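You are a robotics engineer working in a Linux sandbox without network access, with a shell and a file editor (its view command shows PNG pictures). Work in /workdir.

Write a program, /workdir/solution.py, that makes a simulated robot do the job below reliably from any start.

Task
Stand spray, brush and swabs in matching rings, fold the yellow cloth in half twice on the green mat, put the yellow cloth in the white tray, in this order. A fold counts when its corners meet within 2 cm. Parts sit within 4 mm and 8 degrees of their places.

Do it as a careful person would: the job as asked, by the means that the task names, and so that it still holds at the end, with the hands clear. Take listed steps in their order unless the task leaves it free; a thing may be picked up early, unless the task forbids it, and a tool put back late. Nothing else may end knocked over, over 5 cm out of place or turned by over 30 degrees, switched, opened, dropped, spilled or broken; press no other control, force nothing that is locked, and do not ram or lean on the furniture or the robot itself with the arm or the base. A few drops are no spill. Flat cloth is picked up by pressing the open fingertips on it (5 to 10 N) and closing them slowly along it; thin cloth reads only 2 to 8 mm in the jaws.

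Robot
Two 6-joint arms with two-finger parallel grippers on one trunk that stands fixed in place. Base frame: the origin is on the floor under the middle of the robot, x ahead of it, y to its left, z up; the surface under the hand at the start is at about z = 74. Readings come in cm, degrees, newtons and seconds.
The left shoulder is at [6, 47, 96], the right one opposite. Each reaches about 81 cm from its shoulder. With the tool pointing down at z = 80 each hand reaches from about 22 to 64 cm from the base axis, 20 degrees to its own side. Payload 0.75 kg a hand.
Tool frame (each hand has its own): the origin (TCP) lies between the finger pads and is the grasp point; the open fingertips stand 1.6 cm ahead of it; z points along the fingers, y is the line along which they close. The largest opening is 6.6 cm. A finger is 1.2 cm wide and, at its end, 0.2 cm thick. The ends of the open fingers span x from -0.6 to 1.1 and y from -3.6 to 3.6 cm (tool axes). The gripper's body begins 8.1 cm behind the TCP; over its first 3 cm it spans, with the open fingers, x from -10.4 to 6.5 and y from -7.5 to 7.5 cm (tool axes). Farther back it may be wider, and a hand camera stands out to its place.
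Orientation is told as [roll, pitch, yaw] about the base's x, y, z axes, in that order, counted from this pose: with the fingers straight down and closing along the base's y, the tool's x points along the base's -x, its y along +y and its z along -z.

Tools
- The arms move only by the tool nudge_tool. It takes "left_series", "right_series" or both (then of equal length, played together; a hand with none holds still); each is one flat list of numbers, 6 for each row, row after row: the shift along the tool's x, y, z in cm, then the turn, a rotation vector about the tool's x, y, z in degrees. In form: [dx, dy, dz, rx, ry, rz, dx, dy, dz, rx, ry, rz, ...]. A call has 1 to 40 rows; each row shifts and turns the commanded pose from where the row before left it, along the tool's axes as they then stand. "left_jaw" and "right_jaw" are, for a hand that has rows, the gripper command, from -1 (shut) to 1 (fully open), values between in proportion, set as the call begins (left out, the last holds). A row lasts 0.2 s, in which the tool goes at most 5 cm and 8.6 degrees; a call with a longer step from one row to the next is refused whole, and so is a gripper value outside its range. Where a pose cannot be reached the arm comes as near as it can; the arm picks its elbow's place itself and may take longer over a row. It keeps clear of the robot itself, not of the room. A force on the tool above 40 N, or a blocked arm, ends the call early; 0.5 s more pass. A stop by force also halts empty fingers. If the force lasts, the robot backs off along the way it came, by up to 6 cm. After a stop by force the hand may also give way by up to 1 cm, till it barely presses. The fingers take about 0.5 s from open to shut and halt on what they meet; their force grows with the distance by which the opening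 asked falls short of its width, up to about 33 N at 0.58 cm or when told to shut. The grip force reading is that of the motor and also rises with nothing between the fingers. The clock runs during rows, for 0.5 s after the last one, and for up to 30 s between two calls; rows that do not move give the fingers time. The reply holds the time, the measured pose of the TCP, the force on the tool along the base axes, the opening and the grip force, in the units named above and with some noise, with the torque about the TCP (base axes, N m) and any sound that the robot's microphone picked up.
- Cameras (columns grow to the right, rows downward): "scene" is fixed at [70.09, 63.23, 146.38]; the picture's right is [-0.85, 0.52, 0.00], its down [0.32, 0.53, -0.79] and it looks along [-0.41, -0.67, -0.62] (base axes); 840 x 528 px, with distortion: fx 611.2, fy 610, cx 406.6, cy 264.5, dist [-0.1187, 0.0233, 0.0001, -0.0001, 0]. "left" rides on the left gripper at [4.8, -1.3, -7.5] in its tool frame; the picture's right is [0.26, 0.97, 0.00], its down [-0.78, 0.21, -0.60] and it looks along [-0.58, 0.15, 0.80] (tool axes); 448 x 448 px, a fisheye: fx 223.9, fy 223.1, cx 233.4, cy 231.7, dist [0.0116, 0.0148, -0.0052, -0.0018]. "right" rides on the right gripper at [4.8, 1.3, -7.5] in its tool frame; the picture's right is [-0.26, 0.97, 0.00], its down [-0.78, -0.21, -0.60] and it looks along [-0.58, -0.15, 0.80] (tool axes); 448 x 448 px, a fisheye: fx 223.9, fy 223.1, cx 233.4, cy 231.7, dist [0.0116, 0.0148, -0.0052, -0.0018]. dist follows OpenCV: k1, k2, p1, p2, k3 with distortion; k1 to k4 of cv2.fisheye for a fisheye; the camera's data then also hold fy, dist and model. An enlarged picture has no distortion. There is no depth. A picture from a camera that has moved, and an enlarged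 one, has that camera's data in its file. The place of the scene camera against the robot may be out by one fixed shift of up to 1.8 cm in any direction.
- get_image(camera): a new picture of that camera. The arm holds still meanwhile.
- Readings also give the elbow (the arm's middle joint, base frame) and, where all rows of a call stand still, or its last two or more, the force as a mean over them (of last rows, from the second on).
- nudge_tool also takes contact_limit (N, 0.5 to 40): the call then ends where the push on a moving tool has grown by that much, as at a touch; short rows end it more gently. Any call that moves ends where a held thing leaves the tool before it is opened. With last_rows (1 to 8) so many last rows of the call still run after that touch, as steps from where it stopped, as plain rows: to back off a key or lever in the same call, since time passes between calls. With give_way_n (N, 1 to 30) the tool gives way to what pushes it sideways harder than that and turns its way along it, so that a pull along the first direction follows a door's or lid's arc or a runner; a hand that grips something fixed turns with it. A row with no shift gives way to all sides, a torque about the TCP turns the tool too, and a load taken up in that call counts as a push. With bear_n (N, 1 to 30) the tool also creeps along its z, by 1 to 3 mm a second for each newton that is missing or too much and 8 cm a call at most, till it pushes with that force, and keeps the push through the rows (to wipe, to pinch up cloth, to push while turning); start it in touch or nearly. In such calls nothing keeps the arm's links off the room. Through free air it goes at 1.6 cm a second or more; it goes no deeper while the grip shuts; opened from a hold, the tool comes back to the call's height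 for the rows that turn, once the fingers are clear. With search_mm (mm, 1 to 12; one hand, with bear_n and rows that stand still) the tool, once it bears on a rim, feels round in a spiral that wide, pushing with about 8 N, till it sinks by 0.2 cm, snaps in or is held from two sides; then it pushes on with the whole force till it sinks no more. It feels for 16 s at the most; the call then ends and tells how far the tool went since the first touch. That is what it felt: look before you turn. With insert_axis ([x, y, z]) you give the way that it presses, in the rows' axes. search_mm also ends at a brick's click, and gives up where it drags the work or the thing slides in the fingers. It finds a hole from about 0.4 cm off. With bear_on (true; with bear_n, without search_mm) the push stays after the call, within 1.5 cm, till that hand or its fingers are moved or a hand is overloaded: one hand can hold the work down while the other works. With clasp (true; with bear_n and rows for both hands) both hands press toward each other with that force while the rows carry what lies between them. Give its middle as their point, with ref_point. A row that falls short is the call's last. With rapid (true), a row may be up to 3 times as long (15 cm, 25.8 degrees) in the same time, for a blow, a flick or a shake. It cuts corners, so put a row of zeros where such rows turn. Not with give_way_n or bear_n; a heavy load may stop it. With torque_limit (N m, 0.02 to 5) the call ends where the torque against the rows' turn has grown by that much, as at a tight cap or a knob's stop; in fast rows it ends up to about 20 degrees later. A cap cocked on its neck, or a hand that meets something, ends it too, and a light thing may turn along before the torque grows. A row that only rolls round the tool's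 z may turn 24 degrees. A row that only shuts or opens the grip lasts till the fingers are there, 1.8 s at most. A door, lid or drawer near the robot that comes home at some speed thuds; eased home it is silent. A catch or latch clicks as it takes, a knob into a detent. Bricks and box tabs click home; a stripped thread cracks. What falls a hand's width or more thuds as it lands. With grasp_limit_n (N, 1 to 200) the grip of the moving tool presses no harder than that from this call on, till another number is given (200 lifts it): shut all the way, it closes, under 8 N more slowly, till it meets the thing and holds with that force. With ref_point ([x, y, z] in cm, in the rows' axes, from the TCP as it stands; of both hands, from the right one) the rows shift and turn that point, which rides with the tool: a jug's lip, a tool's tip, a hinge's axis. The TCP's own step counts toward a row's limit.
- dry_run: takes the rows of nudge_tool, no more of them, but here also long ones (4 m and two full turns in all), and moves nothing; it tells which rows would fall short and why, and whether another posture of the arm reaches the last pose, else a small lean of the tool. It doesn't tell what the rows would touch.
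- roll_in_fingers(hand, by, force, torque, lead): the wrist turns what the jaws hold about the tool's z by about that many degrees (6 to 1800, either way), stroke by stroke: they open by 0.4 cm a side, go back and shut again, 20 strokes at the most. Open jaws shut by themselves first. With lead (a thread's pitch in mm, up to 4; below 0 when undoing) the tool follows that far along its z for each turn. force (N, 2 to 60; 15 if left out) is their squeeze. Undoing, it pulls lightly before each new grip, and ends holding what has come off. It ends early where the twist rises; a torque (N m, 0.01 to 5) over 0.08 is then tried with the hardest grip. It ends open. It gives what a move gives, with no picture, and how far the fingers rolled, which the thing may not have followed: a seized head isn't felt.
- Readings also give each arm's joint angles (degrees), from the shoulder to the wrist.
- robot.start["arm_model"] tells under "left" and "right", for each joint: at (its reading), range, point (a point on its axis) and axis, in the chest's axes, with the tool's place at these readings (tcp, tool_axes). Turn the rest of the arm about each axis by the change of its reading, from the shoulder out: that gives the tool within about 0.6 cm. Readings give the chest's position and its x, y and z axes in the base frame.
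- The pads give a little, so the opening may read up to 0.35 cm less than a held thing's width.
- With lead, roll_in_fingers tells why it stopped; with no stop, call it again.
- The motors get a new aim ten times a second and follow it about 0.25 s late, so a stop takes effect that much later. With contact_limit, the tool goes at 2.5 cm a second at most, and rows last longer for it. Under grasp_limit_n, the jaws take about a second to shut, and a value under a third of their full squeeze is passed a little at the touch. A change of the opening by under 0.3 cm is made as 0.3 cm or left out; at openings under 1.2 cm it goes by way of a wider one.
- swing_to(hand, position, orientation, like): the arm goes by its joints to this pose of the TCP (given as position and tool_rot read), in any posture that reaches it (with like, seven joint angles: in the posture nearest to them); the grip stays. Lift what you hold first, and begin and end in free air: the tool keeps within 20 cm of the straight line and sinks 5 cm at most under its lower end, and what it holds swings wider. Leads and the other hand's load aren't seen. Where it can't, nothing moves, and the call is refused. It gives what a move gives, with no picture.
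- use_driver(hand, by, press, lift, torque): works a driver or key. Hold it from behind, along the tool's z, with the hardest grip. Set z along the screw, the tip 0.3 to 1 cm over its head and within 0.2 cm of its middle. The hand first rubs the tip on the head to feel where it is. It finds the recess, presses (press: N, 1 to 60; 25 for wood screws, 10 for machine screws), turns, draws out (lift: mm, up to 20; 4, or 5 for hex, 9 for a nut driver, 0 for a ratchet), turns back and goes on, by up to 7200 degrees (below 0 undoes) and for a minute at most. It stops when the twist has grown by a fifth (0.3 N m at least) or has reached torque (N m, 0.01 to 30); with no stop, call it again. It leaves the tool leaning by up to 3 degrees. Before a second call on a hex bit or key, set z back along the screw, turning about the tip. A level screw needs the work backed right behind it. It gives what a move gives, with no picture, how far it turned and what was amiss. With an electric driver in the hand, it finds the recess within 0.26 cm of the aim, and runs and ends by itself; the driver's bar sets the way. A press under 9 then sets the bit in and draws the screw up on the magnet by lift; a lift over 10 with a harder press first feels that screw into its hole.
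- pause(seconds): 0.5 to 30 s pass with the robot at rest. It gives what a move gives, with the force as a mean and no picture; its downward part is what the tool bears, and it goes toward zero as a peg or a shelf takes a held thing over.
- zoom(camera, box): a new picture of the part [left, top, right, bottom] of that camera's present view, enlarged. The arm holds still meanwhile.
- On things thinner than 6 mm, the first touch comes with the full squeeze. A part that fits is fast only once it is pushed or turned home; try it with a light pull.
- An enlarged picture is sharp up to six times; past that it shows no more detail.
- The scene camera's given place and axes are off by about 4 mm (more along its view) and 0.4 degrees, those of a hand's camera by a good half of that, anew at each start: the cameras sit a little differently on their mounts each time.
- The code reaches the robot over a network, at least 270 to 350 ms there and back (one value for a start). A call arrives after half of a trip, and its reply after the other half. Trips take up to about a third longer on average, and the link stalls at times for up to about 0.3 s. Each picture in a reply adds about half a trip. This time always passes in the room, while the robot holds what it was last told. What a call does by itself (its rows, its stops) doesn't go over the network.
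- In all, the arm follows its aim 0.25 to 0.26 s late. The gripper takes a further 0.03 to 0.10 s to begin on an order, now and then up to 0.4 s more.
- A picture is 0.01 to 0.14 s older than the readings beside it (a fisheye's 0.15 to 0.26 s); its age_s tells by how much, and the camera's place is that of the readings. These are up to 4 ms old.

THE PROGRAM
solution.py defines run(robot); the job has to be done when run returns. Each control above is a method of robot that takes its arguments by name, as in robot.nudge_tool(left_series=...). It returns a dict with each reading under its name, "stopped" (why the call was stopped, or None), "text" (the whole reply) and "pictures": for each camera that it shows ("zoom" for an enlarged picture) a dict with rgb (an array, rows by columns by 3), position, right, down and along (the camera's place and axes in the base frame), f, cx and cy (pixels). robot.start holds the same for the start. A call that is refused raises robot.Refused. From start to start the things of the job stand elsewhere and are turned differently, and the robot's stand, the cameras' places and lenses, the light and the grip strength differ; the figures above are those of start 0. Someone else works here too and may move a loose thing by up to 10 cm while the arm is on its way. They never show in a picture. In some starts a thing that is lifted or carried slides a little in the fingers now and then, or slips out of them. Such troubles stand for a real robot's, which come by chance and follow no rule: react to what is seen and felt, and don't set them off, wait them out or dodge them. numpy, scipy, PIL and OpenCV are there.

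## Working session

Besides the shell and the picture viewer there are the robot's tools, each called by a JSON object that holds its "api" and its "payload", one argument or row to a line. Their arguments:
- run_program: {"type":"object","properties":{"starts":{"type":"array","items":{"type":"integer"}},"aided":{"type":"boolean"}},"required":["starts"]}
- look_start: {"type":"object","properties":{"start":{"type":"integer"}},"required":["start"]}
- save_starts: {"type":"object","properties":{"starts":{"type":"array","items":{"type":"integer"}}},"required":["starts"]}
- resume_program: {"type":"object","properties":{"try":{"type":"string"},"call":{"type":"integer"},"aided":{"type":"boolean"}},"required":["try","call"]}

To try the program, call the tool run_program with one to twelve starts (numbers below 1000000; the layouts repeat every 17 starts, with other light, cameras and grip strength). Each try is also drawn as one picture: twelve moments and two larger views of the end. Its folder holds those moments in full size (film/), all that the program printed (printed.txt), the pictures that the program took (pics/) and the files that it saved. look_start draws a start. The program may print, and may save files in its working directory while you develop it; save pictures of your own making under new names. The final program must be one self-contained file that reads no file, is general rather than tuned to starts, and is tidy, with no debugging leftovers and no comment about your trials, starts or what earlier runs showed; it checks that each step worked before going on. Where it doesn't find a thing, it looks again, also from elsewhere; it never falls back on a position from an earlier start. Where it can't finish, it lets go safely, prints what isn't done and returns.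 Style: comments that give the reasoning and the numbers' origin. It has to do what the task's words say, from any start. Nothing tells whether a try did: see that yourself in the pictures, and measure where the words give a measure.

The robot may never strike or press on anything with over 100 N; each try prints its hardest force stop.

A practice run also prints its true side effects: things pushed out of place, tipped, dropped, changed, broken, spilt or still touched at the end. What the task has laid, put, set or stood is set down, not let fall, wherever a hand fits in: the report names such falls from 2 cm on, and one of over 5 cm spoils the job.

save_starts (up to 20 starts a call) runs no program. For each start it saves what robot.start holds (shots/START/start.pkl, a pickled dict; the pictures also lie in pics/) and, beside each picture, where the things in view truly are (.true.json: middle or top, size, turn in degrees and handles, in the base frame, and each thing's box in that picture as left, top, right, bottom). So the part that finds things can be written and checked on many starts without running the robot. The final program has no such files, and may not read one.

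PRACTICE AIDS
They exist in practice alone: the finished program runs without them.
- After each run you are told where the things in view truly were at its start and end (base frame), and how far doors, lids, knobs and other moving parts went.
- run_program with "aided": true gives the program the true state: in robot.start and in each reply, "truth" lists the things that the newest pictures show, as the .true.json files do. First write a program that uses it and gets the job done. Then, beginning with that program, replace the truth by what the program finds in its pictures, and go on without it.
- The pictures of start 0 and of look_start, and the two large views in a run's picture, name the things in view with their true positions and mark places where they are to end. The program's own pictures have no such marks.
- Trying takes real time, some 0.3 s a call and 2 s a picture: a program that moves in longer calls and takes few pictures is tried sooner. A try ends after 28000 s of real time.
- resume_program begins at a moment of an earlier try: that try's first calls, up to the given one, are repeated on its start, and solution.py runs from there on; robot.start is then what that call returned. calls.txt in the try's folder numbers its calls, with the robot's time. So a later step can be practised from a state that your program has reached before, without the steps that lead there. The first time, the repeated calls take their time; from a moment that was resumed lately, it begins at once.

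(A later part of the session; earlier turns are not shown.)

```bash
cd /workdir; cat src/a_base.py src/dbg.py src/b_rig.py
```

```text
import copy

import cv2
import numpy as np
from scipy.spatial import cKDTree
from scipy.spatial.transform import Rotation

# Lengths are in cm and angles in degrees throughout. A pose is a pair (point, 3 x 3 axes).
UP = np.array([0.0, 0.0, 1.0])
FINGERS_DOWN = np.diag([-1.0, 1.0, -1.0])   # the tool's axes at roll = pitch = yaw = 0
TABLE = 74.0                                # the world's heights are counted from the table top
MAT_TOP, MAT_SIZE = TABLE + 0.2, 41.6       # measured on the mat


class Trouble(Exception):
    """A step could not be finished; the message says which."""


# ---------------------------------------------------------------- geometry

def unit(v):
    return v / (np.linalg.norm(v, axis=-1, keepdims=True) + 1e-12)


def length(v):
    return np.linalg.norm(v, axis=-1)


def turn(vector):
    return Rotation.from_rotvec(vector, degrees=True).as_matrix()


def turn_vector(matrix):
    return Rotation.from_matrix(matrix).as_rotvec(degrees=True)


def turn_between(a, b):
    """The shortest turn that takes direction a to direction b."""
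    return turn(unit(np.cross(a, b)) * np.degrees(np.arccos(np.clip(unit(a) @ unit(b), -1, 1))))


def across(axis, toward):
    """The direction square to an axis that lies nearest to another direction."""
    return unit(toward - (toward @ axis) * axis)


def heading(angle):
    return np.array([np.cos(np.radians(angle)), np.sin(np.radians(angle)), 0.0])


def bearing(v):
    return np.degrees(np.arctan2(v[1], v[0]))


def wrap(angle):
    return (angle + 180) % 360 - 180


def at_height(point, z):
    return np.array([point[0], point[1], z], float)


def tool_axes(yaw, lean=0.0, toward=None):
    """Fingers down, turned by yaw, their tips then leant toward a bearing (the yaw if none is given)."""
    toward = yaw if toward is None else toward
    return turn(heading(toward - 90) * lean) @ turn(UP * yaw) @ FINGERS_DOWN


def blend(a, b, share):
    """The pose that lies a share of the way from pose a to pose b."""
    return a[0] + share * (b[0] - a[0]), turn(share * turn_vector(b[1] @ a[1].T)) @ a[1]


# ---------------------------------------------------------------- cameras

class View:
    """A picture with its camera model. `blocked` marks pixels that show the camera's own hand."""

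    def __init__(self, picture):
        self.rgb = picture["rgb"]
        self.eye = np.array(picture["position"], float)
        axes = np.array([picture["right"], picture["down"], picture["along"]], float).T
        self.axes = Rotation.from_matrix(axes).as_matrix()
        self.f = np.array([picture["f"], picture.get("fy", picture["f"])], float)
        self.centre = np.array([picture["cx"], picture["cy"]], float)
        self.fisheye = picture.get("model") == "fisheye"
        self.dist = np.array(picture.get("dist", [0.0] * 5), float)
        self.size = np.array(self.rgb.shape[1::-1])
        self.blocked = np.zeros(self.rgb.shape[:2], np.uint8)
        self.smooth = cv2.GaussianBlur(self.rgb.astype(np.float32), (0, 0), 0.7)

    def moved(self, shift, rotation, about):
        view = copy.copy(self)
        view.eye = about + rotation @ (self.eye - about) + shift
        view.axes = rotation @ self.axes
        return view

    def _stretch(self, r):
        """The lens model's radial factor (OpenCV's; the tangential terms are under 0.1 px)."""
        k, r2 = self.dist, r * r
        if self.fisheye:
            return 1 + r2 * (k[0] + r2 * (k[1] + r2 * (k[2] + r2 * k[3])))
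        return 1 + r2 * (k[0] + r2 * k[1])

    def project(self, points):
        local = (np.asarray(points) - self.eye) @ self.axes
        side = length(local[..., :2]) + 1e-9
        angle = np.arctan2(side, local[..., 2])
        # Angles far outside the field of view are capped, where the lens polynomial would fold back.
        r = np.minimum(angle, 1.6) if self.fisheye else np.tan(np.minimum(angle, 1.0))
        return local[..., :2] * (r * self._stretch(r) / side)[..., None] * self.f + self.centre

    def rays(self, pixels):
        xy = (np.asarray(pixels, float) - self.centre) / self.f
        r = seen = length(xy) + 1e-9
        for _ in range(8):
            r = seen / self._stretch(r)
        angle = r if self.fisheye else np.arctan(r)
        local = np.concatenate([xy * (np.sin(angle) / seen)[..., None], np.cos(angle)[..., None]], -1)
        return local @ self.axes.T

    def on_level(self, pixels, z):
        rays = self.rays(pixels)
        return self.eye + rays * ((z - self.eye[2]) / np.minimum(rays[..., 2], -1e-3))[..., None]

    def sample(self, image, pixels):
        """Bilinear samples of an image, of this picture's size, at pixels of any shape."""
        flat = np.asarray(pixels, np.float32).reshape(-1, 2)
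        # remap wants a map of under 32767 pixels a side, so the list is folded into rows.
        rows = np.resize(flat, (len(flat) // 256 + 1, 256, 2)) if len(flat) else np.zeros((1, 256, 2), np.float32)
        values = cv2.remap(np.asarray(image, np.float32), rows[..., 0], rows[..., 1], cv2.INTER_LINEAR)
        return values.reshape(rows.shape[0] * 256, -1)[:len(flat)].reshape(pixels.shape[:-1] + image.shape[2:])

    def shows(self, points):
        pixels = self.project(points)
        inside = ((pixels > 3) & (pixels < self.size - 4)).all(-1)
        column, row = np.moveaxis(np.clip(pixels, 0, self.size - 1).astype(int), -1, 0)
        return inside & (self.blocked[row, column] == 0)

    def block(self, points, margin=0):
        """Mark the convex hull of some points as hidden, on a copy of the mask."""
        hull = cv2.convexHull(np.clip(self.project(points), -3000, 3000).astype(np.int32))
        self.blocked = cv2.fillConvexPoly(self.blocked.copy(), hull, 1)
        if margin:
            cv2.polylines(self.blocked, [hull], True, 1, 2 * int(margin))

    def colours(self, points):
        """The colours seen at some points, with the grain smoothed."""
        return self.sample(self.smooth, self.project(points))


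def hsv(rgb):
    values = np.asarray(rgb, np.float32).reshape(-1, 1, 3) / 255
    return np.moveaxis((cv2.cvtColor(values, cv2.COLOR_RGB2HSV) if len(values) else values).reshape(rgb.shape), -1, 0)


def is_green(rgb):
    """The mat has hue 137 to 162 and saturation 0.3 to 0.45; the table's saturation is under 0.18."""
    hue, saturation, value = hsv(rgb)
    return (hue > 115) & (hue < 180) & (saturation > 0.22) & (value > 0.22)


def is_yellow(rgb):
    """The cloth has hue 42 to 61 and saturation 0.45 to 0.76; wood lies under hue 38."""
    hue, saturation, value = hsv(rgb)
    return (hue > 38) & (hue < 75) & (saturation > 0.3) & (value > 0.4)


import os as _os, re as _re, pickle as _pickle
from PIL import Image as _Image
np.set_printoptions(precision=2, suppress=True, linewidth=200)
_m = _re.findall(r'start(\d+)', _os.getcwd())
START = int(_m[0]) if _m else -1
VAR = START // 17
class _Log:
    def __init__(s): s.f = open('out.txt', 'w') if _m else None; s.calls = []; s.n = 0; s.pics = []; s.truth = {}; s.clock = 0; s.ims = []
    def wrap(s, robot):
        log = s
        class W:
            def __getattr__(w, k):
                a = getattr(robot, k)
                if k in ('start', 'Refused'): return a
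                def f(**kw):
                    r = a(**kw); log.n += 1; log.clock = r.get('clock', log.clock); log.see(r); return r
                return f
        s.see(robot.start); return W()
    def see(s, r):
        for t in r.get('truth') or []: s.truth[t['name'] + ('_top' if 'top' in t else '')] = t
    def call(s, rig, aims, reply, options):
        s.calls.append(dict(n=s.n, opt=dict(options), stopped=reply['stopped'], clock=reply['clock'], **{h.name: dict(aim=h.aim, read=h.read, joints=reply[h.name + '_joint angles'], slack=h.slack, moved=h in aims, gap=h.opening, F=reply[h.name + '_wrist_force']) for h in rig.hands}))
        extra = [l for l in reply['text'].split('\n') if l and not _re.match('(clock|left_|right_|chest|left joints|right joints|truth)', l)]
        if extra or reply['stopped']: P('   text:', reply['stopped'], extra)
    def picture(s, rig, hand, view):
        s.pics.append(dict(n=s.n, cam=hand.name if hand else 'scene', off=(hand.shift, hand.rotation, hand.read[0]) if hand else rig.scene_error, pose=hand.pose if hand else None, gap=hand.opening if hand else None))
    drawing = False
    def edges(s, view, points, seen, good, first):
        if first: s.e = []
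        s.e.append((view, points, seen, good))
    def draw(s, H):
        s.cov = np.linalg.inv(H)
        if not s.drawing: return
        last = s.e[-len(s.e) // 7:]
        for view in {id(e[0]): e[0] for e in last}.values():
            U = np.concatenate([view.project(e[1]) for e in last if e[0] is view]); S = np.concatenate([e[2] for e in last if e[0] is view]); G = np.concatenate([e[3] for e in last if e[0] is view])
            if not S.any(): continue
            a = np.maximum(U[S].min(0) - 15, 0).astype(int); b = np.minimum(U[S].max(0) + 15, view.size).astype(int); z = 300 / max(b - a)
            m = cv2.resize(view.rgb[a[1]:b[1], a[0]:b[0]], None, fx=z, fy=z, interpolation=cv2.INTER_CUBIC)
            for u, sn, g in zip(U, S, G): cv2.circle(m, tuple(((u - a + .5) * z).astype(int).tolist()), 1, (0, 255, 0) if g else (255, 0, 255) if sn else (255, 255, 0), -1)
            s.k = getattr(s, 'k', 0) + 1; cv2.putText(m, str(s.n), (2, 12), 0, .45, (255, 255, 0)); s.image(m, '%03d' % s.k)
    def keep(s, tag, *views, **extra):
        if _m: _pickle.dump(dict(views=[{k: v for k, v in w.__dict__.items() if k != 'smooth'} for w in views], truth=s.truth.get('yellow cloth'), **extra), open(f'keep_{s.n:03d}_{tag}.pkl', 'wb'))
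    def save(s):
        _pickle.dump(dict(calls=s.calls, pics=s.pics), open('log.pkl', 'wb'))
    def image(s, m, tag=''):
        if _m: _Image.fromarray(m).save(f'dbg_{s.n:03d}_{tag}.png')
        else: s.ims.append(m)
LOG = _Log()
def P(*a): print(f'#{LOG.n} t={LOG.clock:.0f}', *a, file=LOG.f, flush=True)
def SHOW(tag, *hands):
    for h in hands:
        p, R = h.pose; P(tag, h.name[0], p, Rotation.from_matrix(R @ FINGERS_DOWN).as_euler('xyz', degrees=True).round(1), 'gap', h.opening, 'lag', h.aim[0] - h.read[0], 'F', LOG.calls[-1][h.name]['F'])
def TRUE(name):
    t = LOG.truth.get(name); return None if t is None else (t.get('own_corners') or (t.get('centre'), t.get('tilt')))

def SHOWMISS(poses):
    P('  miss', *[x for h, p in poses.items() for x in (h.name[0], p[0] - h.pose[0], turn_vector(p[1] @ h.pose[1].T).round(1))])
NAMES = dict(spray='screen spray', brush='dust brush', swabs='swab tube')

# ---------------------------------------------------------------- the robot

FULL_OPENING = 6.6
TIP = 1.6            # the fingertips stand this far ahead of the TCP
# Friction lets each joint rest anywhere within so many degrees of its aim (measured with small steps).
DEAD_BAND = np.array([0.14, 1.05, 0.42, 0.12, 0.23, 0.12])
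SAG = 0.033          # degrees that the shoulder hangs lower for each further cm of reach (measured)


def finger_corners(opening, side):
    """Corners of one finger in the tool frame: a wedge that widens from its tip to 5.2 by 2.7 cm."""
    levels = ((TIP, 0.6, 0.0, 0.3), (-3.5, 2.7, 0.0, 2.7), (-8.1, 2.3, 0.0, 2.7))
    return np.array([[x, side * (opening / 2 + y), z]
                     for z, half, *faces in levels for x in (-half, half) for y in faces])


class Hand:
    """One hand: its readings, its arm's geometry, and how far it truly lies from where it is read.

    The true pose differs from the read one by a shift and a turn about the TCP that change only slowly
    with the posture, so they are kept from one look of the hand's camera to the next.
    """

    def __init__(self, name, start):
        self.name = name
        self.side = 1 if name == "left" else -1
        model = start["arm_model"][name]
        chain = np.array([model["point"][k] for k in (1, 3, 5)] + [model["tcp"]], float)
        self.shoulder = start["chest position"] + chain[0] @ start["chest axes"]
        self.upper_arm, self.forearm, self.wrist_to_tcp = length(np.diff(chain, axis=0))
        self.shift, self.rotation = np.zeros(3), np.eye(3)
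        self.slack = np.zeros(6)   # where each joint's aim lies in its dead band
        self.note(start)
        self.anchor()

    def note(self, reply):
        angles = Rotation.from_euler("xyz", reply[self.name + "_tool_rot"], degrees=True)
        self.read = np.array(reply[self.name + "_position"], float), angles.as_matrix() @ FINGERS_DOWN
        self.opening = reply[self.name + "_finger_gap"]

    @property
    def pose(self):
        return self.read[0] + self.shift, self.rotation @ self.read[1]

    def as_read(self, pose):
        return pose[0] - self.shift, self.rotation.T @ pose[1]

    def correct(self, shift, rotation):
        self.shift, self.rotation = self.shift + shift, rotation @ self.rotation

    def elbow_and_wrist(self, read):
        wrist = read[0] - self.wrist_to_tcp * read[1][:, 2]
        span = wrist - self.shoulder
        along = (length(span) + (self.upper_arm ** 2 - self.forearm ** 2) / length(span)) / 2
        rise = np.sqrt(max(self.upper_arm ** 2 - along ** 2, 4.0))
        return self.shoulder + along * unit(span) + rise * across(unit(span), UP), wrist

    def stretch(self, pose):
        """How far the wrist lies beyond the arm's full length."""
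        return length(self.elbow_and_wrist(self.as_read(pose))[1] - self.shoulder) - self.upper_arm - self.forearm

    def shoulder_is_free(self, pose):
        """The shoulder's range ends with the upper arm 8.8 degrees above level."""
        return unit(self.elbow_and_wrist(self.as_read(pose))[0] - self.shoulder)[2] > np.sin(np.radians(10))

    def roll(self, pose):
        """How far the last joint is turned from its middle."""
        read = self.as_read(pose)
        elbow, wrist = self.elbow_and_wrist(read)
        _, closing, fingers = read[1].T
        upright = wrap(bearing(wrist - self.shoulder) - bearing(closing) + 90)
        hinge = np.cross(wrist - elbow, fingers)
        return upright + wrap(np.degrees(np.arctan2(np.cross(hinge, closing) @ fingers, hinge @ closing)) - upright)

    def within_reach(self, pose, pivot=np.zeros(3)):
        """A pose, leant about a point of the tool away from the shoulder as far as reach asks for."""
        point, hinge = pose[0] + pose[1] @ pivot, heading(bearing(pose[0] - self.shoulder) - 90)
        for lean in range(50):
            axes = turn(hinge * lean) @ pose[1]
            leant = point - axes @ pivot, axes
            if self.stretch(leant) < -2.0 and self.shoulder_is_free(leant):
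                break
        return leant

    def reaches(self, pose):
        """Whether the arm takes a pose with something to spare at each of its limits."""
        read = self.as_read(pose)
        elbow, wrist = self.elbow_and_wrist(read)
        return (self.stretch(pose) < -1.2 and self.shoulder_is_free(pose)
                and unit(wrist - elbow) @ read[1][:, 2] < np.cos(np.radians(20))   # a straight wrist spins the forearm
                and abs(self.roll(pose)) < 169)                                    # the last joint ends at 175

    def jacobian(self, read):
        """How the tool shifts and turns for one degree of each of the six joints."""
        elbow, wrist = self.elbow_and_wrist(read)
        hinge, forearm, tool = unit(np.cross(UP, wrist - self.shoulder)), unit(wrist - elbow), read[1][:, 2]
        axes = np.array([UP, hinge, hinge, forearm, unit(np.cross(forearm, tool)), tool])
        pivots = np.array([self.shoulder, self.shoulder, elbow, wrist, wrist, wrist])
        return np.c_[np.radians(np.cross(axes, read[0] - pivots)), axes].T

    def joint_steps(self, start, end):
        """The joints' steps between two near poses (damped, for a stretched arm)."""
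        jacobian = self.jacobian(end)
        step = np.r_[end[0] - start[0], turn_vector(end[1] @ start[1].T)]
        return np.linalg.solve(jacobian.T @ jacobian + 1e-4 * np.eye(6), jacobian.T @ step)

    def aim_for(self, read):
        """The command under which the arm, with its present slack, rests at a pose."""
        lag = self.slack.copy()
        lag[1] -= SAG * (length((read[0] - self.shoulder)[:2]) - 30)
        step = self.jacobian(read) @ lag
        return read[0] + step[:3], turn(step[3:]) @ read[1]

    def lead(self, start, end):
        """The command for a short step: each joint that has to move is aimed across its dead band first."""
        # The factor lets a step of a tenth of the band ask for all of it, yet ignores the readings' noise.
        self.slack = np.clip(self.slack + 20 * self.joint_steps(start, end), -DEAD_BAND, DEAD_BAND)
        return self.aim_for(end)

    def anchor(self):
        """Count further steps from where the hand has got to."""
        self.goal, self.aim = self.read, self.aim_for(self.read)


def steps_between(starts, ends, step, angle):
    """Several hands' moves, cut into as many equal steps as the longest needs."""
    count = max(max(length(b[0] - a[0]) / step, length(turn_vector(b[1] @ a[1].T)) / angle, 1)
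                for a, b in zip(starts, ends))
    count = int(np.ceil(count))
    return [[blend(a, b, (k + 1) / count) for a, b in zip(starts, ends)] for k in range(count)]


class Rig:
    """The robot's controls, in true poses."""

    def __init__(self, robot):
        self.robot = robot
        self.left, self.right = self.hands = Hand("left", robot.start), Hand("right", robot.start)
        self.scene_error = np.zeros(3), np.eye(3)

    def play(self, hands, stages, jaws=None, hold=0, **options):
        """Lead the commanded poses through stages (one pose a hand). Returns why it was stopped, or None."""
        rows = []
        for stage in stages:
            for aims in steps_between([hand.aim for hand in hands], stage, 4.9, 8.4):   # the limits of a row
                rows.append([np.r_[(aim[0] - hand.aim[0]) @ hand.aim[1], turn_vector(hand.aim[1].T @ aim[1])]
                             for hand, aim in zip(hands, aims)])
                for hand, aim in zip(hands, aims):
                    hand.aim = aim
        rows = np.array(rows + [np.zeros((len(hands), 6))] * hold).round(4)
        for hand, opening in (jaws or {}).items():
            options[hand.name + "_jaw"] = float(np.clip(2 * opening / FULL_OPENING - 1, -1, 1))
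        for first in range(0, len(rows), 40):
            series = {hand.name + "_series": rows[first:first + 40, k].ravel().tolist() for k, hand in enumerate(hands)}
            reply = self.robot.nudge_tool(**series, **options)
            for hand in self.hands:
                hand.note(reply)
            LOG.call(self, hands, reply, options)  # dbg
            if reply["stopped"]:
                for hand in hands:
                    # A stop makes the measured pose the commanded one.
                    hand.goal, hand.aim, hand.slack = hand.read, hand.read, np.zeros(6)
                break
        return reply["stopped"]

    def move(self, paths, step=3.0, pressing=False, **options):
        """Take hands through lists of true poses, `step` cm to a row of 0.2 s.

        With `pressing`, what a hand falls short is kept as a push, and the next move goes on from the goal.
        """
        hands = list(paths)
        last, stages = [hand.goal for hand in hands], []
        for poses in zip(*paths.values()):
            for reads in steps_between(last, [hand.as_read(pose) for hand, pose in zip(hands, poses)], step, 6.5):
                stages.append([hand.lead(a, b) for hand, a, b in zip(hands, last, reads)])
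                last = reads
        for hand, goal in zip(hands, last):
            hand.goal = goal
        stopped = self.play(hands, stages, **options)
        if not (pressing or stopped):
            for hand in hands:
                hand.anchor()
        return stopped

    def stay(self, hands, rows, **options):
        return self.play(hands, [[hand.aim for hand in hands]], hold=rows - 1, **options)

    def push(self, shifts, rows, **options):
        """Shift the commands of hands that touch something, so that they keep their push."""
        self.play(list(shifts), [[(hand.aim[0] + shift * (k + 1) / rows, hand.aim[1]) for hand, shift in shifts.items()]
                                 for k in range(rows)], **options)

    def ease(self, hands):
        """Take a push back without moving."""
        for hand in hands:
            hand.goal = hand.read
        self.move({hand: [hand.pose] for hand in hands}, hold=1)

    def look(self, hand=None, box=None):
        """A picture from a hand's camera or the scene camera, whole or enlarged, in its true place."""
        camera = hand.name if hand else "scene"
        if box is None:
            view = View(self.robot.get_image(camera=camera)["pictures"][camera])
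        else:
            view = View(self.robot.zoom(camera=camera, box=box)["pictures"]["zoom"])
        LOG.picture(self, hand, view)  # dbg
        if hand is None:
            return view.moved(*self.scene_error, view.eye)
        view = view.moved(hand.shift, hand.rotation, hand.read[0])
        point, axes = hand.pose
        for side in (1, -1):
            corners = finger_corners(hand.opening, side)
            # Points along all chords, since a fisheye bends the finger's edges.
            chords = corners[:, None, None] + np.linspace(0, 1, 5)[:, None] * (corners - corners[:, None])[:, :, None]
            chords = chords.reshape(-1, 3)
            view.block(point + chords[chords[:, 2] > -6] @ axes.T, margin=0.02 * view.f[0])
        if view.fisheye:
            pixels = np.dstack(np.meshgrid(*map(np.arange, view.size)))
            # The lens shows 61 degrees to each side, and the gripper's body fills what looks backward.
            rays = view.rays(pixels)
            view.blocked |= (rays @ view.axes[:, 2] < np.cos(np.radians(61))) | (rays @ axes[:, 2] < 0.1)
        return view

    def enlarge(self, hand, whole, points, margin):
        """An enlarged picture of some points, with a margin in cm; `whole` is the camera's present view."""
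        pixels = whole.project(points)
        middle = (pixels.min(0) + pixels.max(0)) / 2
        half = np.ptp(pixels, axis=0) / 2 + margin * whole.f / length(np.mean(points, 0) - whole.eye)
        half = whole.size * np.clip((half / whole.size).max(), 1 / 12, 1 / 3)   # sharp up to six times
        middle = np.clip(middle, half, whole.size - half)
        return self.look(hand, [int(x) for x in np.r_[middle - half, middle + half]])
```

```bash
cd /workdir; cat src/e_bench.py src/f_items.py src/z_items.py; cat dev/c.sh dev/g.sh dev/kv.py
```

```text
# ---------------------------------------------------------------- what is known of the bench

TRAVEL = TABLE + 16.5   # at this height of the TCP the whole hand clears the standing spray
GOOD_FIT = 0.55         # a right fit has 0.7 and more of its outline on edges, a wrong one under 0.5


class Bench:
    """Where the mat, the tray and the loose items were last seen, and the ways to look for them."""

    def __init__(self, robot):
        self.rig = Rig(robot)
        self.left, self.right = self.rig.hands
        self.mat = self.tray = None
        self.places = {}     # (foot, axis) of each item that isn't in its ring
        self.filled = []     # the items that are

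    def locate(self, hand, spread=(0.4, 1.5)):
        """Correct a hand's pose by what its camera sees of the mat; returns the corrected view."""
        view = self.rig.look(hand)
        about = hand.pose[0]
        shift, rotation, count = register(view, self.mat, about, spread)
        P('locate', hand.name, shift, turn_vector(rotation), count)  # dbg
        if count < 60:
            return view
        hand.correct(shift, rotation)
        return view.moved(shift, rotation, about)

    def survey(self):
        """Find the mat, and calibrate all three cameras on it."""
        scene = self.rig.look()
        self.mat = find_mat(scene)
        if self.mat is None:
            # The arms may hide it: with the hands apart, any of the cameras will do.
            self.rig.move({hand: [(np.array([32, 22 * hand.side, TABLE + 30]), tool_axes(0))] for hand in self.rig.hands})
            scene = self.rig.look()
            self.mat = find_mat(scene) or find_mat(self.rig.look(self.left)) or find_mat(self.rig.look(self.right))
        if self.mat is None:
            raise Trouble("the green mat was not found")
        self.rig.move({hand: [(self.mat.middle + [-10, 13 * hand.side, 18], tool_axes(0))] for hand in self.rig.hands},
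                      step=4.5, hold=1)
        for hand in self.rig.hands:
            self.locate(hand, (2.0, 5.0))
        # The arms know the base frame better than the scene camera does, so the mat is placed by them.
        common = at_height((self.left.shift + self.right.shift) / 2, 0)
        self.mat = Mat(self.mat.middle - common, self.mat.yaw)
        for hand in self.rig.hands:
            hand.correct(-common, np.eye(3))
        self.rig.scene_error = register(scene, self.mat, scene.eye, (2.0, 0.5))[:2]
        P('mat', self.mat.middle, self.mat.yaw, self.left.shift, self.right.shift)  # dbg

    def parked(self, hand):
        """A pose beside the mat's near corner, out of the other hand's way."""
        return self.mat.middle + [-15, 28 * hand.side, 22], tool_axes(0)

    def travel(self, poses, **options):
        """Take hands to poses by way of the travelling height."""
        def path(hand, goal):
            start, end = (hand.within_reach((at_height(pose[0], max(pose[0][2], TRAVEL)), pose[1]))
                          for pose in (hand.pose, goal))
            point, axes = blend(start, end, 0.5)
            # The shorter way round may lead through the end of the last joint; then take the other.
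            twists = [wrap(bearing(pose[1][:, 1]) - 90 - bearing(pose[0] - hand.shoulder))
                      for pose in (start, (point, axes), end)]
            if abs(twists[1] - (twists[0] + twists[2]) / 2) > 90:
                axes = axes @ turn(UP * 180)
            return [start, (point, axes), end, goal]

        return self.rig.move({hand: path(hand, goal) for hand, goal in poses.items()}, hold=1, **options)

    def overview(self, spot):
        """Views of a spot from the right hand, above and in front of it, and from the scene camera."""
        hand = self.right
        yaw = bearing(spot - hand.shoulder)
        self.travel({hand: (at_height(spot, TABLE + 19) - heading(yaw) * 9, tool_axes(yaw, 25))},
                    jaws={hand: FULL_OPENING}, step=4.0)
        return [self.locate(hand), self.rig.look()]

    def overviews(self, spot):
        """One overview after another: first of a spot, then of the places round it."""
        for offset in ((0, 0), (4, 13), (4, -13), (-14, 8), (-14, -14), (0, 0)):
            yield self.overview(spot + np.r_[offset, 0])

    def work_area(self):
        """The table as far as the right hand reaches."""
        grid = table_grid(self.right.shoulder, 80, 0.4)
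        return grid[(length(grid - at_height(self.right.shoulder, TABLE)) < 80) & (grid[:, 0] > 20)]

    def see_tray(self, views):
        """Follow the tray in the first view, or else look for it anew in all. Tells whether it was seen."""
        for anew in (False, True):
            guess = find_tray(views, self.work_area(), self.filled) if anew else self.tray
            if guess is not None:
                tray, fit = guess.fitted(views[:1])
                P('tray', anew, tray.foot, round(tray.yaw, 1), round(fit, 2), TRUE('white tray'))  # dbg
                if fit > GOOD_FIT:
                    self.tray = tray
                    return True
        return False

    def beyond_tray(self):
        """The spot from which the rings and the things behind them show in one picture."""
        self.tray = self.tray or find_tray([self.rig.look()], self.work_area(), self.filled)
        if self.tray is None:
            return self.mat.middle + [8, -MAT_SIZE * 0.8, 0]   # the right arm's own part of the table
        return self.tray.foot + heading(self.tray.yaw) * 8

    def see_items(self, views):
        """Note which items stand in their rings and where the others are; those not seen are forgotten."""
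        grid = self.work_area()
        grid = grid[~self.tray.holds(grid, 0.5) & (length(grid - self.tray.foot) < 40)]
        self.places = {}
        for item in ITEMS:
            if item in self.filled:
                continue
            foot, mark = find_standing(views, item, grid)
            if mark > 0.3:
                foot, _, fit = fit_item(views[:1], item, foot, UP, (1, 1, 0.3), 0.1, 0.8)
                P('found', item.name, foot, round(mark, 2), round(fit, 2), TRUE(NAMES[item.name]))  # dbg
                if fit > GOOD_FIT:
                    self.places[item] = foot, UP

    def obstacles(self, but=None):
        return np.concatenate([self.tray.surface()] + [item.surface(*place) for item, place in self.places.items()
                                                       if item is not but])


# ---------------------------------------------------------------- standing an item in its ring

PAD = np.array([0.0, 0.0, 0.6])   # the middle of the pads' flat ends, in the tool frame
SQUEEZE = 25                      # newtons: firm, and under the full 33 that could dent a thin tube


class Stander:
    """Takes one item with the right hand and stands it in its ring."""

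    def __init__(self, bench, item):
        self.bench, self.rig, self.hand, self.item = bench, bench.rig, bench.right, item
        self.held = None   # foot and axis in the tool frame

    def run(self):
        for _ in range(5):
            self.find()
            if self.pick() and self.carry() and self.insert() and self.is_home():
                self.bench.filled.append(self.item)
                return
        raise Trouble(f"the {self.item.name} could not be stood in its ring")

    def find(self):
        for views in self.bench.overviews(self.bench.beyond_tray()):
            if self.bench.see_tray(views):
                self.bench.see_items(views)
                if self.item in self.bench.places:
                    return
        raise Trouble(f"the {self.item.name} or the tray was not found")

    def grip_pose(self, foot, axes):
        return foot + UP * self.item.grip - axes @ PAD, axes

    def plan_grip(self, foot):
        """The axes and opening that leave most room round the upright item.

        The tool leans 25 degrees or more in the plane of its pads: that gives reach, keeps the pads along
        the item, lifts the housing over its top and shows its foot to the camera.
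        """
        hand, others, radial = self.hand, self.bench.obstacles(self.item), bearing(foot - self.hand.shoulder)
        best = -np.inf, None, None
        for yaw in radial + np.arange(-70, 71, 7):
            for lean in range(25, 55, 3):
                pose = self.grip_pose(foot, tool_axes(yaw, lean))
                if not (hand.reaches(pose) and hand.reaches(raised(pose, 8))):
                    continue
                for play in (1.1, 0.8, 0.5):
                    opening = 2 * (self.item.radius + play)
                    room = min(clearance(p, opening, others) for p in (pose, backed(pose, 2), backed(pose, 5)))
                    mark = min(room, 1.2) + 0.6 * play - 0.004 * abs(yaw - radial) - 0.015 * lean
                    if mark > best[0]:
                        best = mark, pose[1], opening
                        P_ = np.round([room, yaw, lean, play], 1)  # dbg
        if best[1] is None:
            raise Trouble(f"the {self.item.name} is out of reach")
        P('plan', self.item.name, P_)  # dbg
        return best[1:]

    def pick(self):
        """Close in on the item with a fresh look before each step, since it may have been moved."""
        hand, rig, item = self.hand, self.rig, self.item
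        foot = self.bench.places[item][0]
        axes, opening = self.plan_grip(foot)
        self.bench.travel({hand: backed(self.grip_pose(foot, axes), 9)}, jaws={hand: opening})
        for back, reach in ((3.0, 1.2), (0.0, 0.6), (0.0, 0.6)):
            foot, _, fit = fit_item([rig.look(hand)], item, foot, UP, (0.8, 0.8, 0.4), 0.5, reach)
            P('see', item.name, foot, round(fit, 2), TRUE(NAMES[item.name]))  # dbg
            if fit < GOOD_FIT:
                return self.withdraw(opening)
            pose = backed(self.grip_pose(foot, axes), back)
            if length(pose[0] - hand.pose[0]) > 1:
                rig.move({hand: [pose]}, step=1.5, hold=1)
            elif length(pose[0] - hand.pose[0]) > 0.4:
                # A short step gets lost in the joints' friction; coming down anew lands within 1 mm.
                rig.move({hand: [backed(pose, 2), pose]}, step=1.0, hold=1)
        self.held = self.in_hand(foot, UP)
        rig.stay([hand], 4, jaws={hand: 0}, grasp_limit_n=SQUEEZE)
        SHOW('gripped', hand)  # dbg
        return self.holding() or self.withdraw(opening)

    def holding(self):
        """The pads give, so the opening reads up to 0.35 cm under the item's width."""
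        return -0.5 < self.hand.opening - 2 * self.item.radius < 0.3

    def withdraw(self, opening):
        """Open and back out along the fingers, the way they came. Returns False, for a step that failed."""
        self.rig.stay([self.hand], 4, jaws={self.hand: opening})
        pose = self.hand.pose
        self.rig.move({self.hand: [raised(backed(pose, 2), 1), raised(backed(pose, 8), 2)]}, step=1.2)
        return False

    def in_hand(self, foot, axis):
        point, axes = self.hand.pose
        return (foot - point) @ axes, axis @ axes

    def in_world(self, pose=None):
        point, axes = pose or self.hand.pose
        return point + axes @ self.held[0], axes @ self.held[1]

    def see_held(self):
        """Measure how the item sits in the fingers now; it may have slid or turned in them."""
        item, (foot, axis) = self.item, self.in_world()
        view = self.rig.look(self.hand)
        grip, hinge = foot + axis * item.grip, self.hand.pose[1][:, 1]
        fits = []
        # It can only slide along itself and turn in the plane of the pads.
        for slid, turned in [(0, 0)] + [(s, t) for s in (0, 1, -1, 2) for t in (0, -10, 10, -20, 20)][1:]:
            axis = turn(hinge * turned) @ self.in_world()[1]
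            fits.append(fit_item([view], item, grip - axis * (item.grip + slid), axis, (0.4, 0.4, 0.4), 5.0, 0.8))
            if fits[-1][2] > 0.85:
                break
        foot, axis, _ = max(fits, key=lambda fitted: fitted[2])
        close = self.rig.enlarge(self.hand, view, [foot, foot + axis * item.grip], item.radius + 0.4)
        foot, axis, fit = fit_item([close], item, foot, axis, (0.4, 0.4, 0.4), 5.0, 0.4)
        new = self.in_hand(foot, axis); P('held', item.name, len(fits), round(fit, 2), 'change', new[0] - self.held[0], np.degrees(new[1] - self.held[1]), TRUE(NAMES[item.name]))  # dbg
        if fit > GOOD_FIT:
            self.held = self.in_hand(foot, axis)

    def upright_pose(self, foot, yaw):
        """The pose, at about that yaw, in which the held item stands upright with its foot at a place."""
        axes = tool_axes(yaw, np.degrees(np.arctan2(-self.held[1][0], -self.held[1][2])))
        axes = turn_between(axes @ self.held[1], UP) @ axes
        return foot - axes @ self.held[0], axes

    def plan_release(self, foot):
        """The yaw that leaves most room to stand the held item at a place, open the fingers and leave."""
        hand, item = self.hand, self.item
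        others, radial = self.bench.obstacles(item), bearing(foot - hand.shoulder)
        others = others[length((others - foot)[:, :2]) > item.rim + 0.1]

        def mark(yaw):
            pose = self.upright_pose(foot, yaw)
            if not (hand.reaches(pose) and hand.reaches(raised(pose, 9))):
                return -np.inf
            room = min(clearance(p, 2 * item.radius + 1.4, others) for p in (pose, raised(pose, 3), backed(pose, 3)))
            return min(room, 1.5) - 0.01 * abs(yaw - radial)

        return max(radial + np.arange(-70, 71, 5), key=mark)

    def carry(self):
        """Bring the item over its ring, no higher than the things on the way ask for."""
        hand, item, ring = self.hand, self.item, self.bench.tray.ring(self.item)
        self.yaw, others = self.plan_release(ring), self.bench.obstacles(item)
        near = cKDTree(others)
        for height in (6.5, 9.0, 10.5, 13.5):   # over the rings, the swabs, the brush and the spray
            start = raised(hand.pose, TABLE + height - self.in_world()[0][2])
            end = self.upright_pose(at_height(ring, TABLE + height), self.yaw)
            way = [blend(start, end, share) for share in np.linspace(0, 1, 15)]
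            if all(clearance(pose, hand.opening, others) > 1.5
                   and near.query(item.surface(*self.in_world(pose)))[0].min() > 1.5 for pose in way):
                break
        P('carry', height, round(self.yaw))  # dbg
        self.rig.move({hand: [start, end]}, step=1.8, hold=1)
        return self.holding()

    def see_ring(self, ring):
        """The ring's foot, from a guess that may be 2 cm off; None if it isn't there."""
        def fitted(view, guess, spread, reach):
            view.block(self.item.surface(*self.in_world()), margin=0.01 * view.f[0])
            x, fit = fit_edges([view], lambda x, view: self.item.ring_outline(guess + x, view.eye), spread, reach)
            P('  ring', guess + x, round(fit, 2))  # dbg
            return guess + x, fit

        view = self.rig.look(self.hand)
        offsets = [np.zeros(3)] + [heading(angle) * r for r in (1, 2) for angle in np.arange(0, 360, 60 / r)]
        for offset in offsets:
            foot, fit = fitted(view, ring + offset, (0.6, 0.6, 0.3), 0.7)
            if fit > 0.65:
                close = self.rig.enlarge(self.hand, view, [foot, foot + UP * RING_HEIGHT], self.item.rim + 0.6)
                foot, fit = fitted(close, foot, (0.3, 0.3, 0.1), 0.4)
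                if fit > 0.65:
                    return foot
        return None

    def lower(self, foot, heights, step, **options):
        """Take the upright item's foot through some heights over a place; returns how far it stays above."""
        self.rig.move({self.hand: [self.upright_pose(foot + UP * h, self.yaw) for h in heights]},
                      step=step, hold=1, **options)
        return self.in_world()[0][2] - foot[2] - heights[-1]

    def insert(self):
        """Lower the item into its ring and let go.

        The ring leaves 0.75 mm of play, and the bevel of the item's foot finds it from 2 mm off. The hand's
        camera sees both, so its own error drops out. A foot that lands on the rim stays behind its aim; it
        is lifted, measured again and tried beside.
        """
        bench, item = self.bench, self.item
        ring = bench.tray.ring(item)
        for offset in [np.zeros(3)] * 2 + [heading(angle) * 0.17 for angle in (0, 180, 90, 270, 45, 225)]:
            if not self.holding():
                return False
            self.see_held()
            ring = self.see_ring(ring)
            if ring is None:
                # The tray has been moved: look from higher up, and go there.
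                self.lower(self.in_world()[0], [TABLE + 13.5 - self.in_world()[0][2]], 1.8)
                if bench.see_tray([self.rig.look(self.hand), self.rig.look()]):
                    self.carry()
                ring = bench.tray.ring(item)
                continue
            self.lower(ring + offset, [max(self.in_world()[0][2] - ring[2], RING_HEIGHT + 2), RING_HEIGHT + 1.2], 0.8)
            seen = self.see_ring(ring)
            if seen is None:
                continue
            ring = seen
            behind = self.lower(ring + offset, [RING_HEIGHT + 0.7, RING_HEIGHT - 0.7], 0.25, pressing=True)
            P('ENTER', item.name, offset[:2], self.in_world()[0] - ring, LOG.calls[-1]['right']['F'])  # dbg
            if behind < 0.45 and self.lower(ring, [1.2], 0.4, pressing=True) < 0.6:
                # If it sits high in the fingers, these stop over the rim and it slides down the last millimetres.
                tips = self.hand.pose[0] + finger_corners(self.hand.opening, 1) @ self.hand.pose[1].T
                lowest = max(RING_HEIGHT + 0.15 + self.in_world()[0][2] - tips[:, 2].min(), -0.2)
                behind = self.lower(ring, [lowest], 0.4, pressing=True)
                P('HOME', self.in_world()[0] - ring, LOG.calls[-1]['right']['F'])  # dbg
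                if behind + lowest < 1.2:
                    self.ring = ring
                    self.rig.ease([self.hand])
                    self.withdraw(2 * item.radius + 1.4)
                    return True
            self.lower(ring, [RING_HEIGHT + 2.4], 0.6)
        raise Trouble(f"the {item.name} would not go into its ring")

    def is_home(self):
        """Whether the top of the item's body shows over its ring, seen from 30 degrees above the table."""
        hand, item = self.hand, self.item
        yaw = bearing(self.ring - hand.shoulder)
        self.bench.travel({hand: (at_height(self.ring, TABLE + 12) - heading(yaw) * 14, tool_axes(yaw, 30))},
                          jaws={hand: FULL_OPENING})
        top = self.ring + UP * (item.body - 0.5) + np.outer([-0.4, 0, 0.4], heading(yaw + 90))
        home = coloured([self.rig.look(hand)], item.colour, top)
        P('RESULT', self.item.name, home, TRUE(NAMES[self.item.name]), TRUE('white tray'))  # dbg
        return home.any()


def run(robot):
    robot = LOG.wrap(robot); LOG.drawing = False
    try:
        bench = Bench(robot)
        bench.survey()
        bench.rig.move({bench.left: [bench.parked(bench.left)]}, step=4.5)
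        for item in ITEMS:
            Stander(bench, item).run()
    except Exception as e:
        import traceback; P('TROUBLE', traceback.format_exc()[-900:])
    finally:
        LOG.save()
#!/bin/bash
# usage: c.sh RUN regex [width] -- one line per start
for d in $(ls -d /workdir/runs/$1_start* | sort -t t -k3 -n); do echo "$(basename $d | sed 's/.*start//'): $(grep -E "$2" $d/out.txt | sed -E "s/^#[0-9]+ t=[0-9]+ +//; s/'//g; s/  +/ /g; s/\[ /[/g; s/ \]/]/g; s/np.float64//g; s/left/L/g; s/right/R/g; s/([0-9])\. /\1 /g; s/([0-9])\.\]/\1]/g; s/(^|[ [-])0\./\1./g; ${4:-}" | cut -c1-${3:-170} | tr '\n' '|')"; done
#!/bin/bash
# usage: g.sh RUN regex [width]  -- lines in start order, compact
for d in $(ls -d /workdir/runs/$1_start* | sort -t t -k3 -n); do echo "== $(basename $d)"; grep -E "$2" $d/out.txt | sed -E "s/^#([0-9]+) t=[0-9]+ +/\1 /; s/'//g; s/  +/ /g; s/\[ /[/g; s/ \]/]/g; s/np.float64//g" | cut -c1-${3:-170}; done
import sys, pickle, glob, os, re
import numpy as np, cv2
def load_src(*names):
    g = {}
    src = ''.join(open('/workdir/src/' + n).read() + '\n' for n in ('a_base.py', 'dbg.py') + names)
    exec(compile(src, 'src', 'exec'), g); return g
def views_of(G, f):
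    d = pickle.load(open(f, 'rb')); vs = []
    for w in d['views']:
        v = G['View'].__new__(G['View']); v.__dict__.update(w); v.smooth = cv2.GaussianBlur(v.rgb.astype(np.float32), (0, 0), 0.7); vs.append(v)
    return vs, d
def ortho(v, c, half, n, z):
    s = np.linspace(half, -half, n); X, Y = np.meshgrid(s, s, indexing='ij')
    P = np.dstack([c[0] + X, c[1] + Y, np.full_like(X, z)])
    return v.sample(v.rgb, v.project(P)).clip(0, 255).astype(np.uint8)
def mark(m, c, half, p, col):
    n = m.shape[0]; cv2.circle(m, (int((half - (p[1] - c[1])) / 2 / half * n), int((half - (p[0] - c[0])) / 2 / half * n)), 2, col, -1)
def sheet(ims, cols, f='/tmp/m.png'):
    from PIL import Image
    h = max(m.shape[0] for m in ims); w = max(m.shape[1] for m in ims)
    out = np.zeros((h * ((len(ims) - 1) // cols + 1), w * cols, 3), np.uint8)
    for k, m in enumerate(ims): out[k // cols * h:k // cols * h + m.shape[0], k % cols * w:k % cols * w + m.shape[1]] = m
    Image.fromarray(out).save(f)
def runs(r): return sorted(glob.glob(f'/workdir/runs/{r}_start*'), key=lambda d: int(d.split('start')[-1]))
```

```bash
cd /workdir; dev/c.sh 034 ' V |NIP|FOLD1|size' 120 "s/force: 8, d: 4.0, over: -1.0, //; s/, HT.*//; s/c0 \[[^]]*\] //"
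```

```text
1: V {both: 0, skew: 0, iron: (0, 1), T: (20, 2.2, 4)|NIP L 0 .24 ASYM -.87 seen -.7 span 27.0 z 78.2|NIP R 0 .24 ASYM .06 seen .17 span 27.4 z 78.9|FOLD1 0-3 [.9 .8 .2] 1-2 [.8 .3 .1] top 75.9|size [32.8 17.2] [32.92 32.9]|size [16.96 17.67]|
21: V {both: 1, skew: -5, iron: (2.5, 1), T: (20, 2.2, 4)|NIP L 0 .27 ASYM .18 seen .03 span 26.7 z 78.6|NIP R 0 .24 ASYM .02 seen .24 span 24.7 z 78.6|FOLD1 0-3 [1.3 .3 .2] 1-2 [1.1 1 .1] top 76.1|size [33.03 16.51] [33.27 33.04]|size [16.77 16.9]|
39: V {both: 0, skew: -9, iron: (0, 6), T: (20, 2.2, 4)|NIP L 0 .23 ASYM .16 seen -.22 span 26.7 z 78.0|NIP R 0 .27 ASYM 1.36 seen 1.18 span 26.9 z 78.4|FOLD1 0-3 [-.5 .2 .2] 1-2 [-.4 -2.5 .1] top 76.0|size [32.56 16.96] [33.41 32.78]|size [16.32 18.31]|
57: V {both: 1, skew: 0, iron: (2.5, 6), T: (20, 2.2, 4)|EMPTYNIP R|NIP L 0 .22 ASYM -.04 seen -.26 span 27.2 z 78.3|NIP R 0 .24 ASYM -.25 seen -.09 span 27.6 z 78.0|FOLD1 0-3 [1.2 .2 .2] 1-2 [1.2 .3 .2] top 76.0|size [33.34 17.05] [33.46 32.88]|size [16.8 18]|
75: V {both: 0, skew: -5, iron: (0, 1), T: (30, 1.6, 4)|NIP L 0 .21 ASYM .09 seen .03 span 26.8 z 78.4|NIP R 0 .26 ASYM 1.16 seen 1.31 span 27.4 z 78.4|FOLD1 0-3 [-.5 .6 .2] 1-2 [-.6 -2.6 .1] top 76.0|size [32.25 17.42] [32.8 33]|size [15.86 18.75]|
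93: V {both: 1, skew: -9, iron: (2.5, 1), T: (30, 1.6, 4)|NIP L 0 .22 ASYM -.10 seen -.14 span 26.8 z 78.3|NIP R 0 .25 ASYM .02 seen None span 27.2 z 78.3|FOLD1 0-3 [.7 .2 .2] 1-2 [.5 .1 .1] top 75.7|size [32.9 17.13] [33.25 32.91]|size [16.8 17.4]|
111: V {both: 0, skew: 0, iron: (0, 6), T: (30, 1.6, 4)|NIP L 0 .22 ASYM .41 seen -.12 span 27.3 z 78.3|NIP R 0 .21 ASYM -.05 seen -.49 span 27.8 z 78.1|FOLD1 0-3 [1.1 .6 .2] 1-2 [1 .3 .1] top 76.6|size [33.05 17.09] [33.19 32.92]|size [17.57 18.65]|
129: V {both: 1, skew: -5, iron: (2.5, 6), T: (30, 1.6, 4)|NIP L 0 .25 ASYM .03 seen .13 span 27.3 z 78.4|NIP R 0 .22 ASYM -.15 seen -.07 span 27.1 z 78.9|FOLD1 0-3 [.8 0 .3] 1-2 [.9 .3 .1] top 75.6|size [32.66 17] [33.15 32.79]|size [17.09 17.62]|
147: V {both: 0, skew: -9, iron: (0, 1), T: (40, 1.3, 4)|EMPTYNIP R|NIP L 0 .21 ASYM -.20 seen -.21 span 27.2 z 77.9|NIP R 0 .21 ASYM .06 seen -.13 span 27.8 z 78.3|FOLD1 0-3 [.7 1 .2] 1-2 [.6 .3 .1] top 76.3|size [33.12 16.47] [33.76 33.07]|size [17 17.8]|
165: V {both: 1, skew: 0, iron: (2.5, 1), T: (40, 1.3, 4)|NIP L 0 .23 ASYM -.03 seen -.41 span 26.9 z 78.3|NIP R 0 .23 ASYM 1.00 seen .96 span 27.7 z 77.9|FOLD1 0-3 [-.4 .9 .2] 1-2 [-.3 -2.3 .1] top 75.6|size [32.37 17.57] [33.29 32.96]|size [17.38 18.12]|
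185: V {both: 0, skew: -5, iron: (0, 6), T: (40, 1.3, 4)|NIP L 0 .28 ASYM .01 seen -.46 span 26.9 z 78.4|NIP R 0 .24 ASYM 1.83 seen 1.34 span 27.0 z 78.5|FOLD1 0-3 [-.5 .3 .3] 1-2 [-.5 -2.5 .1] top 76.0|size [32.59 17.21] [33.25 32.66]|size [16.28 17.67]|
203: V {both: 1, skew: -9, iron: (2.5, 6), T: (40, 1.3, 4)|NIP L 0 .25 ASYM -.36 seen -.4 span 26.7 z 78.7|NIP R 0 .25 ASYM .11 seen None span 27.0 z 78.9|FOLD1 0-3 [.7 .5 .2] 1-2 [.7 .3 .1] top 75.7|size [32.82 16.4] [33.3 32.86]|size [17.6 18]|
```

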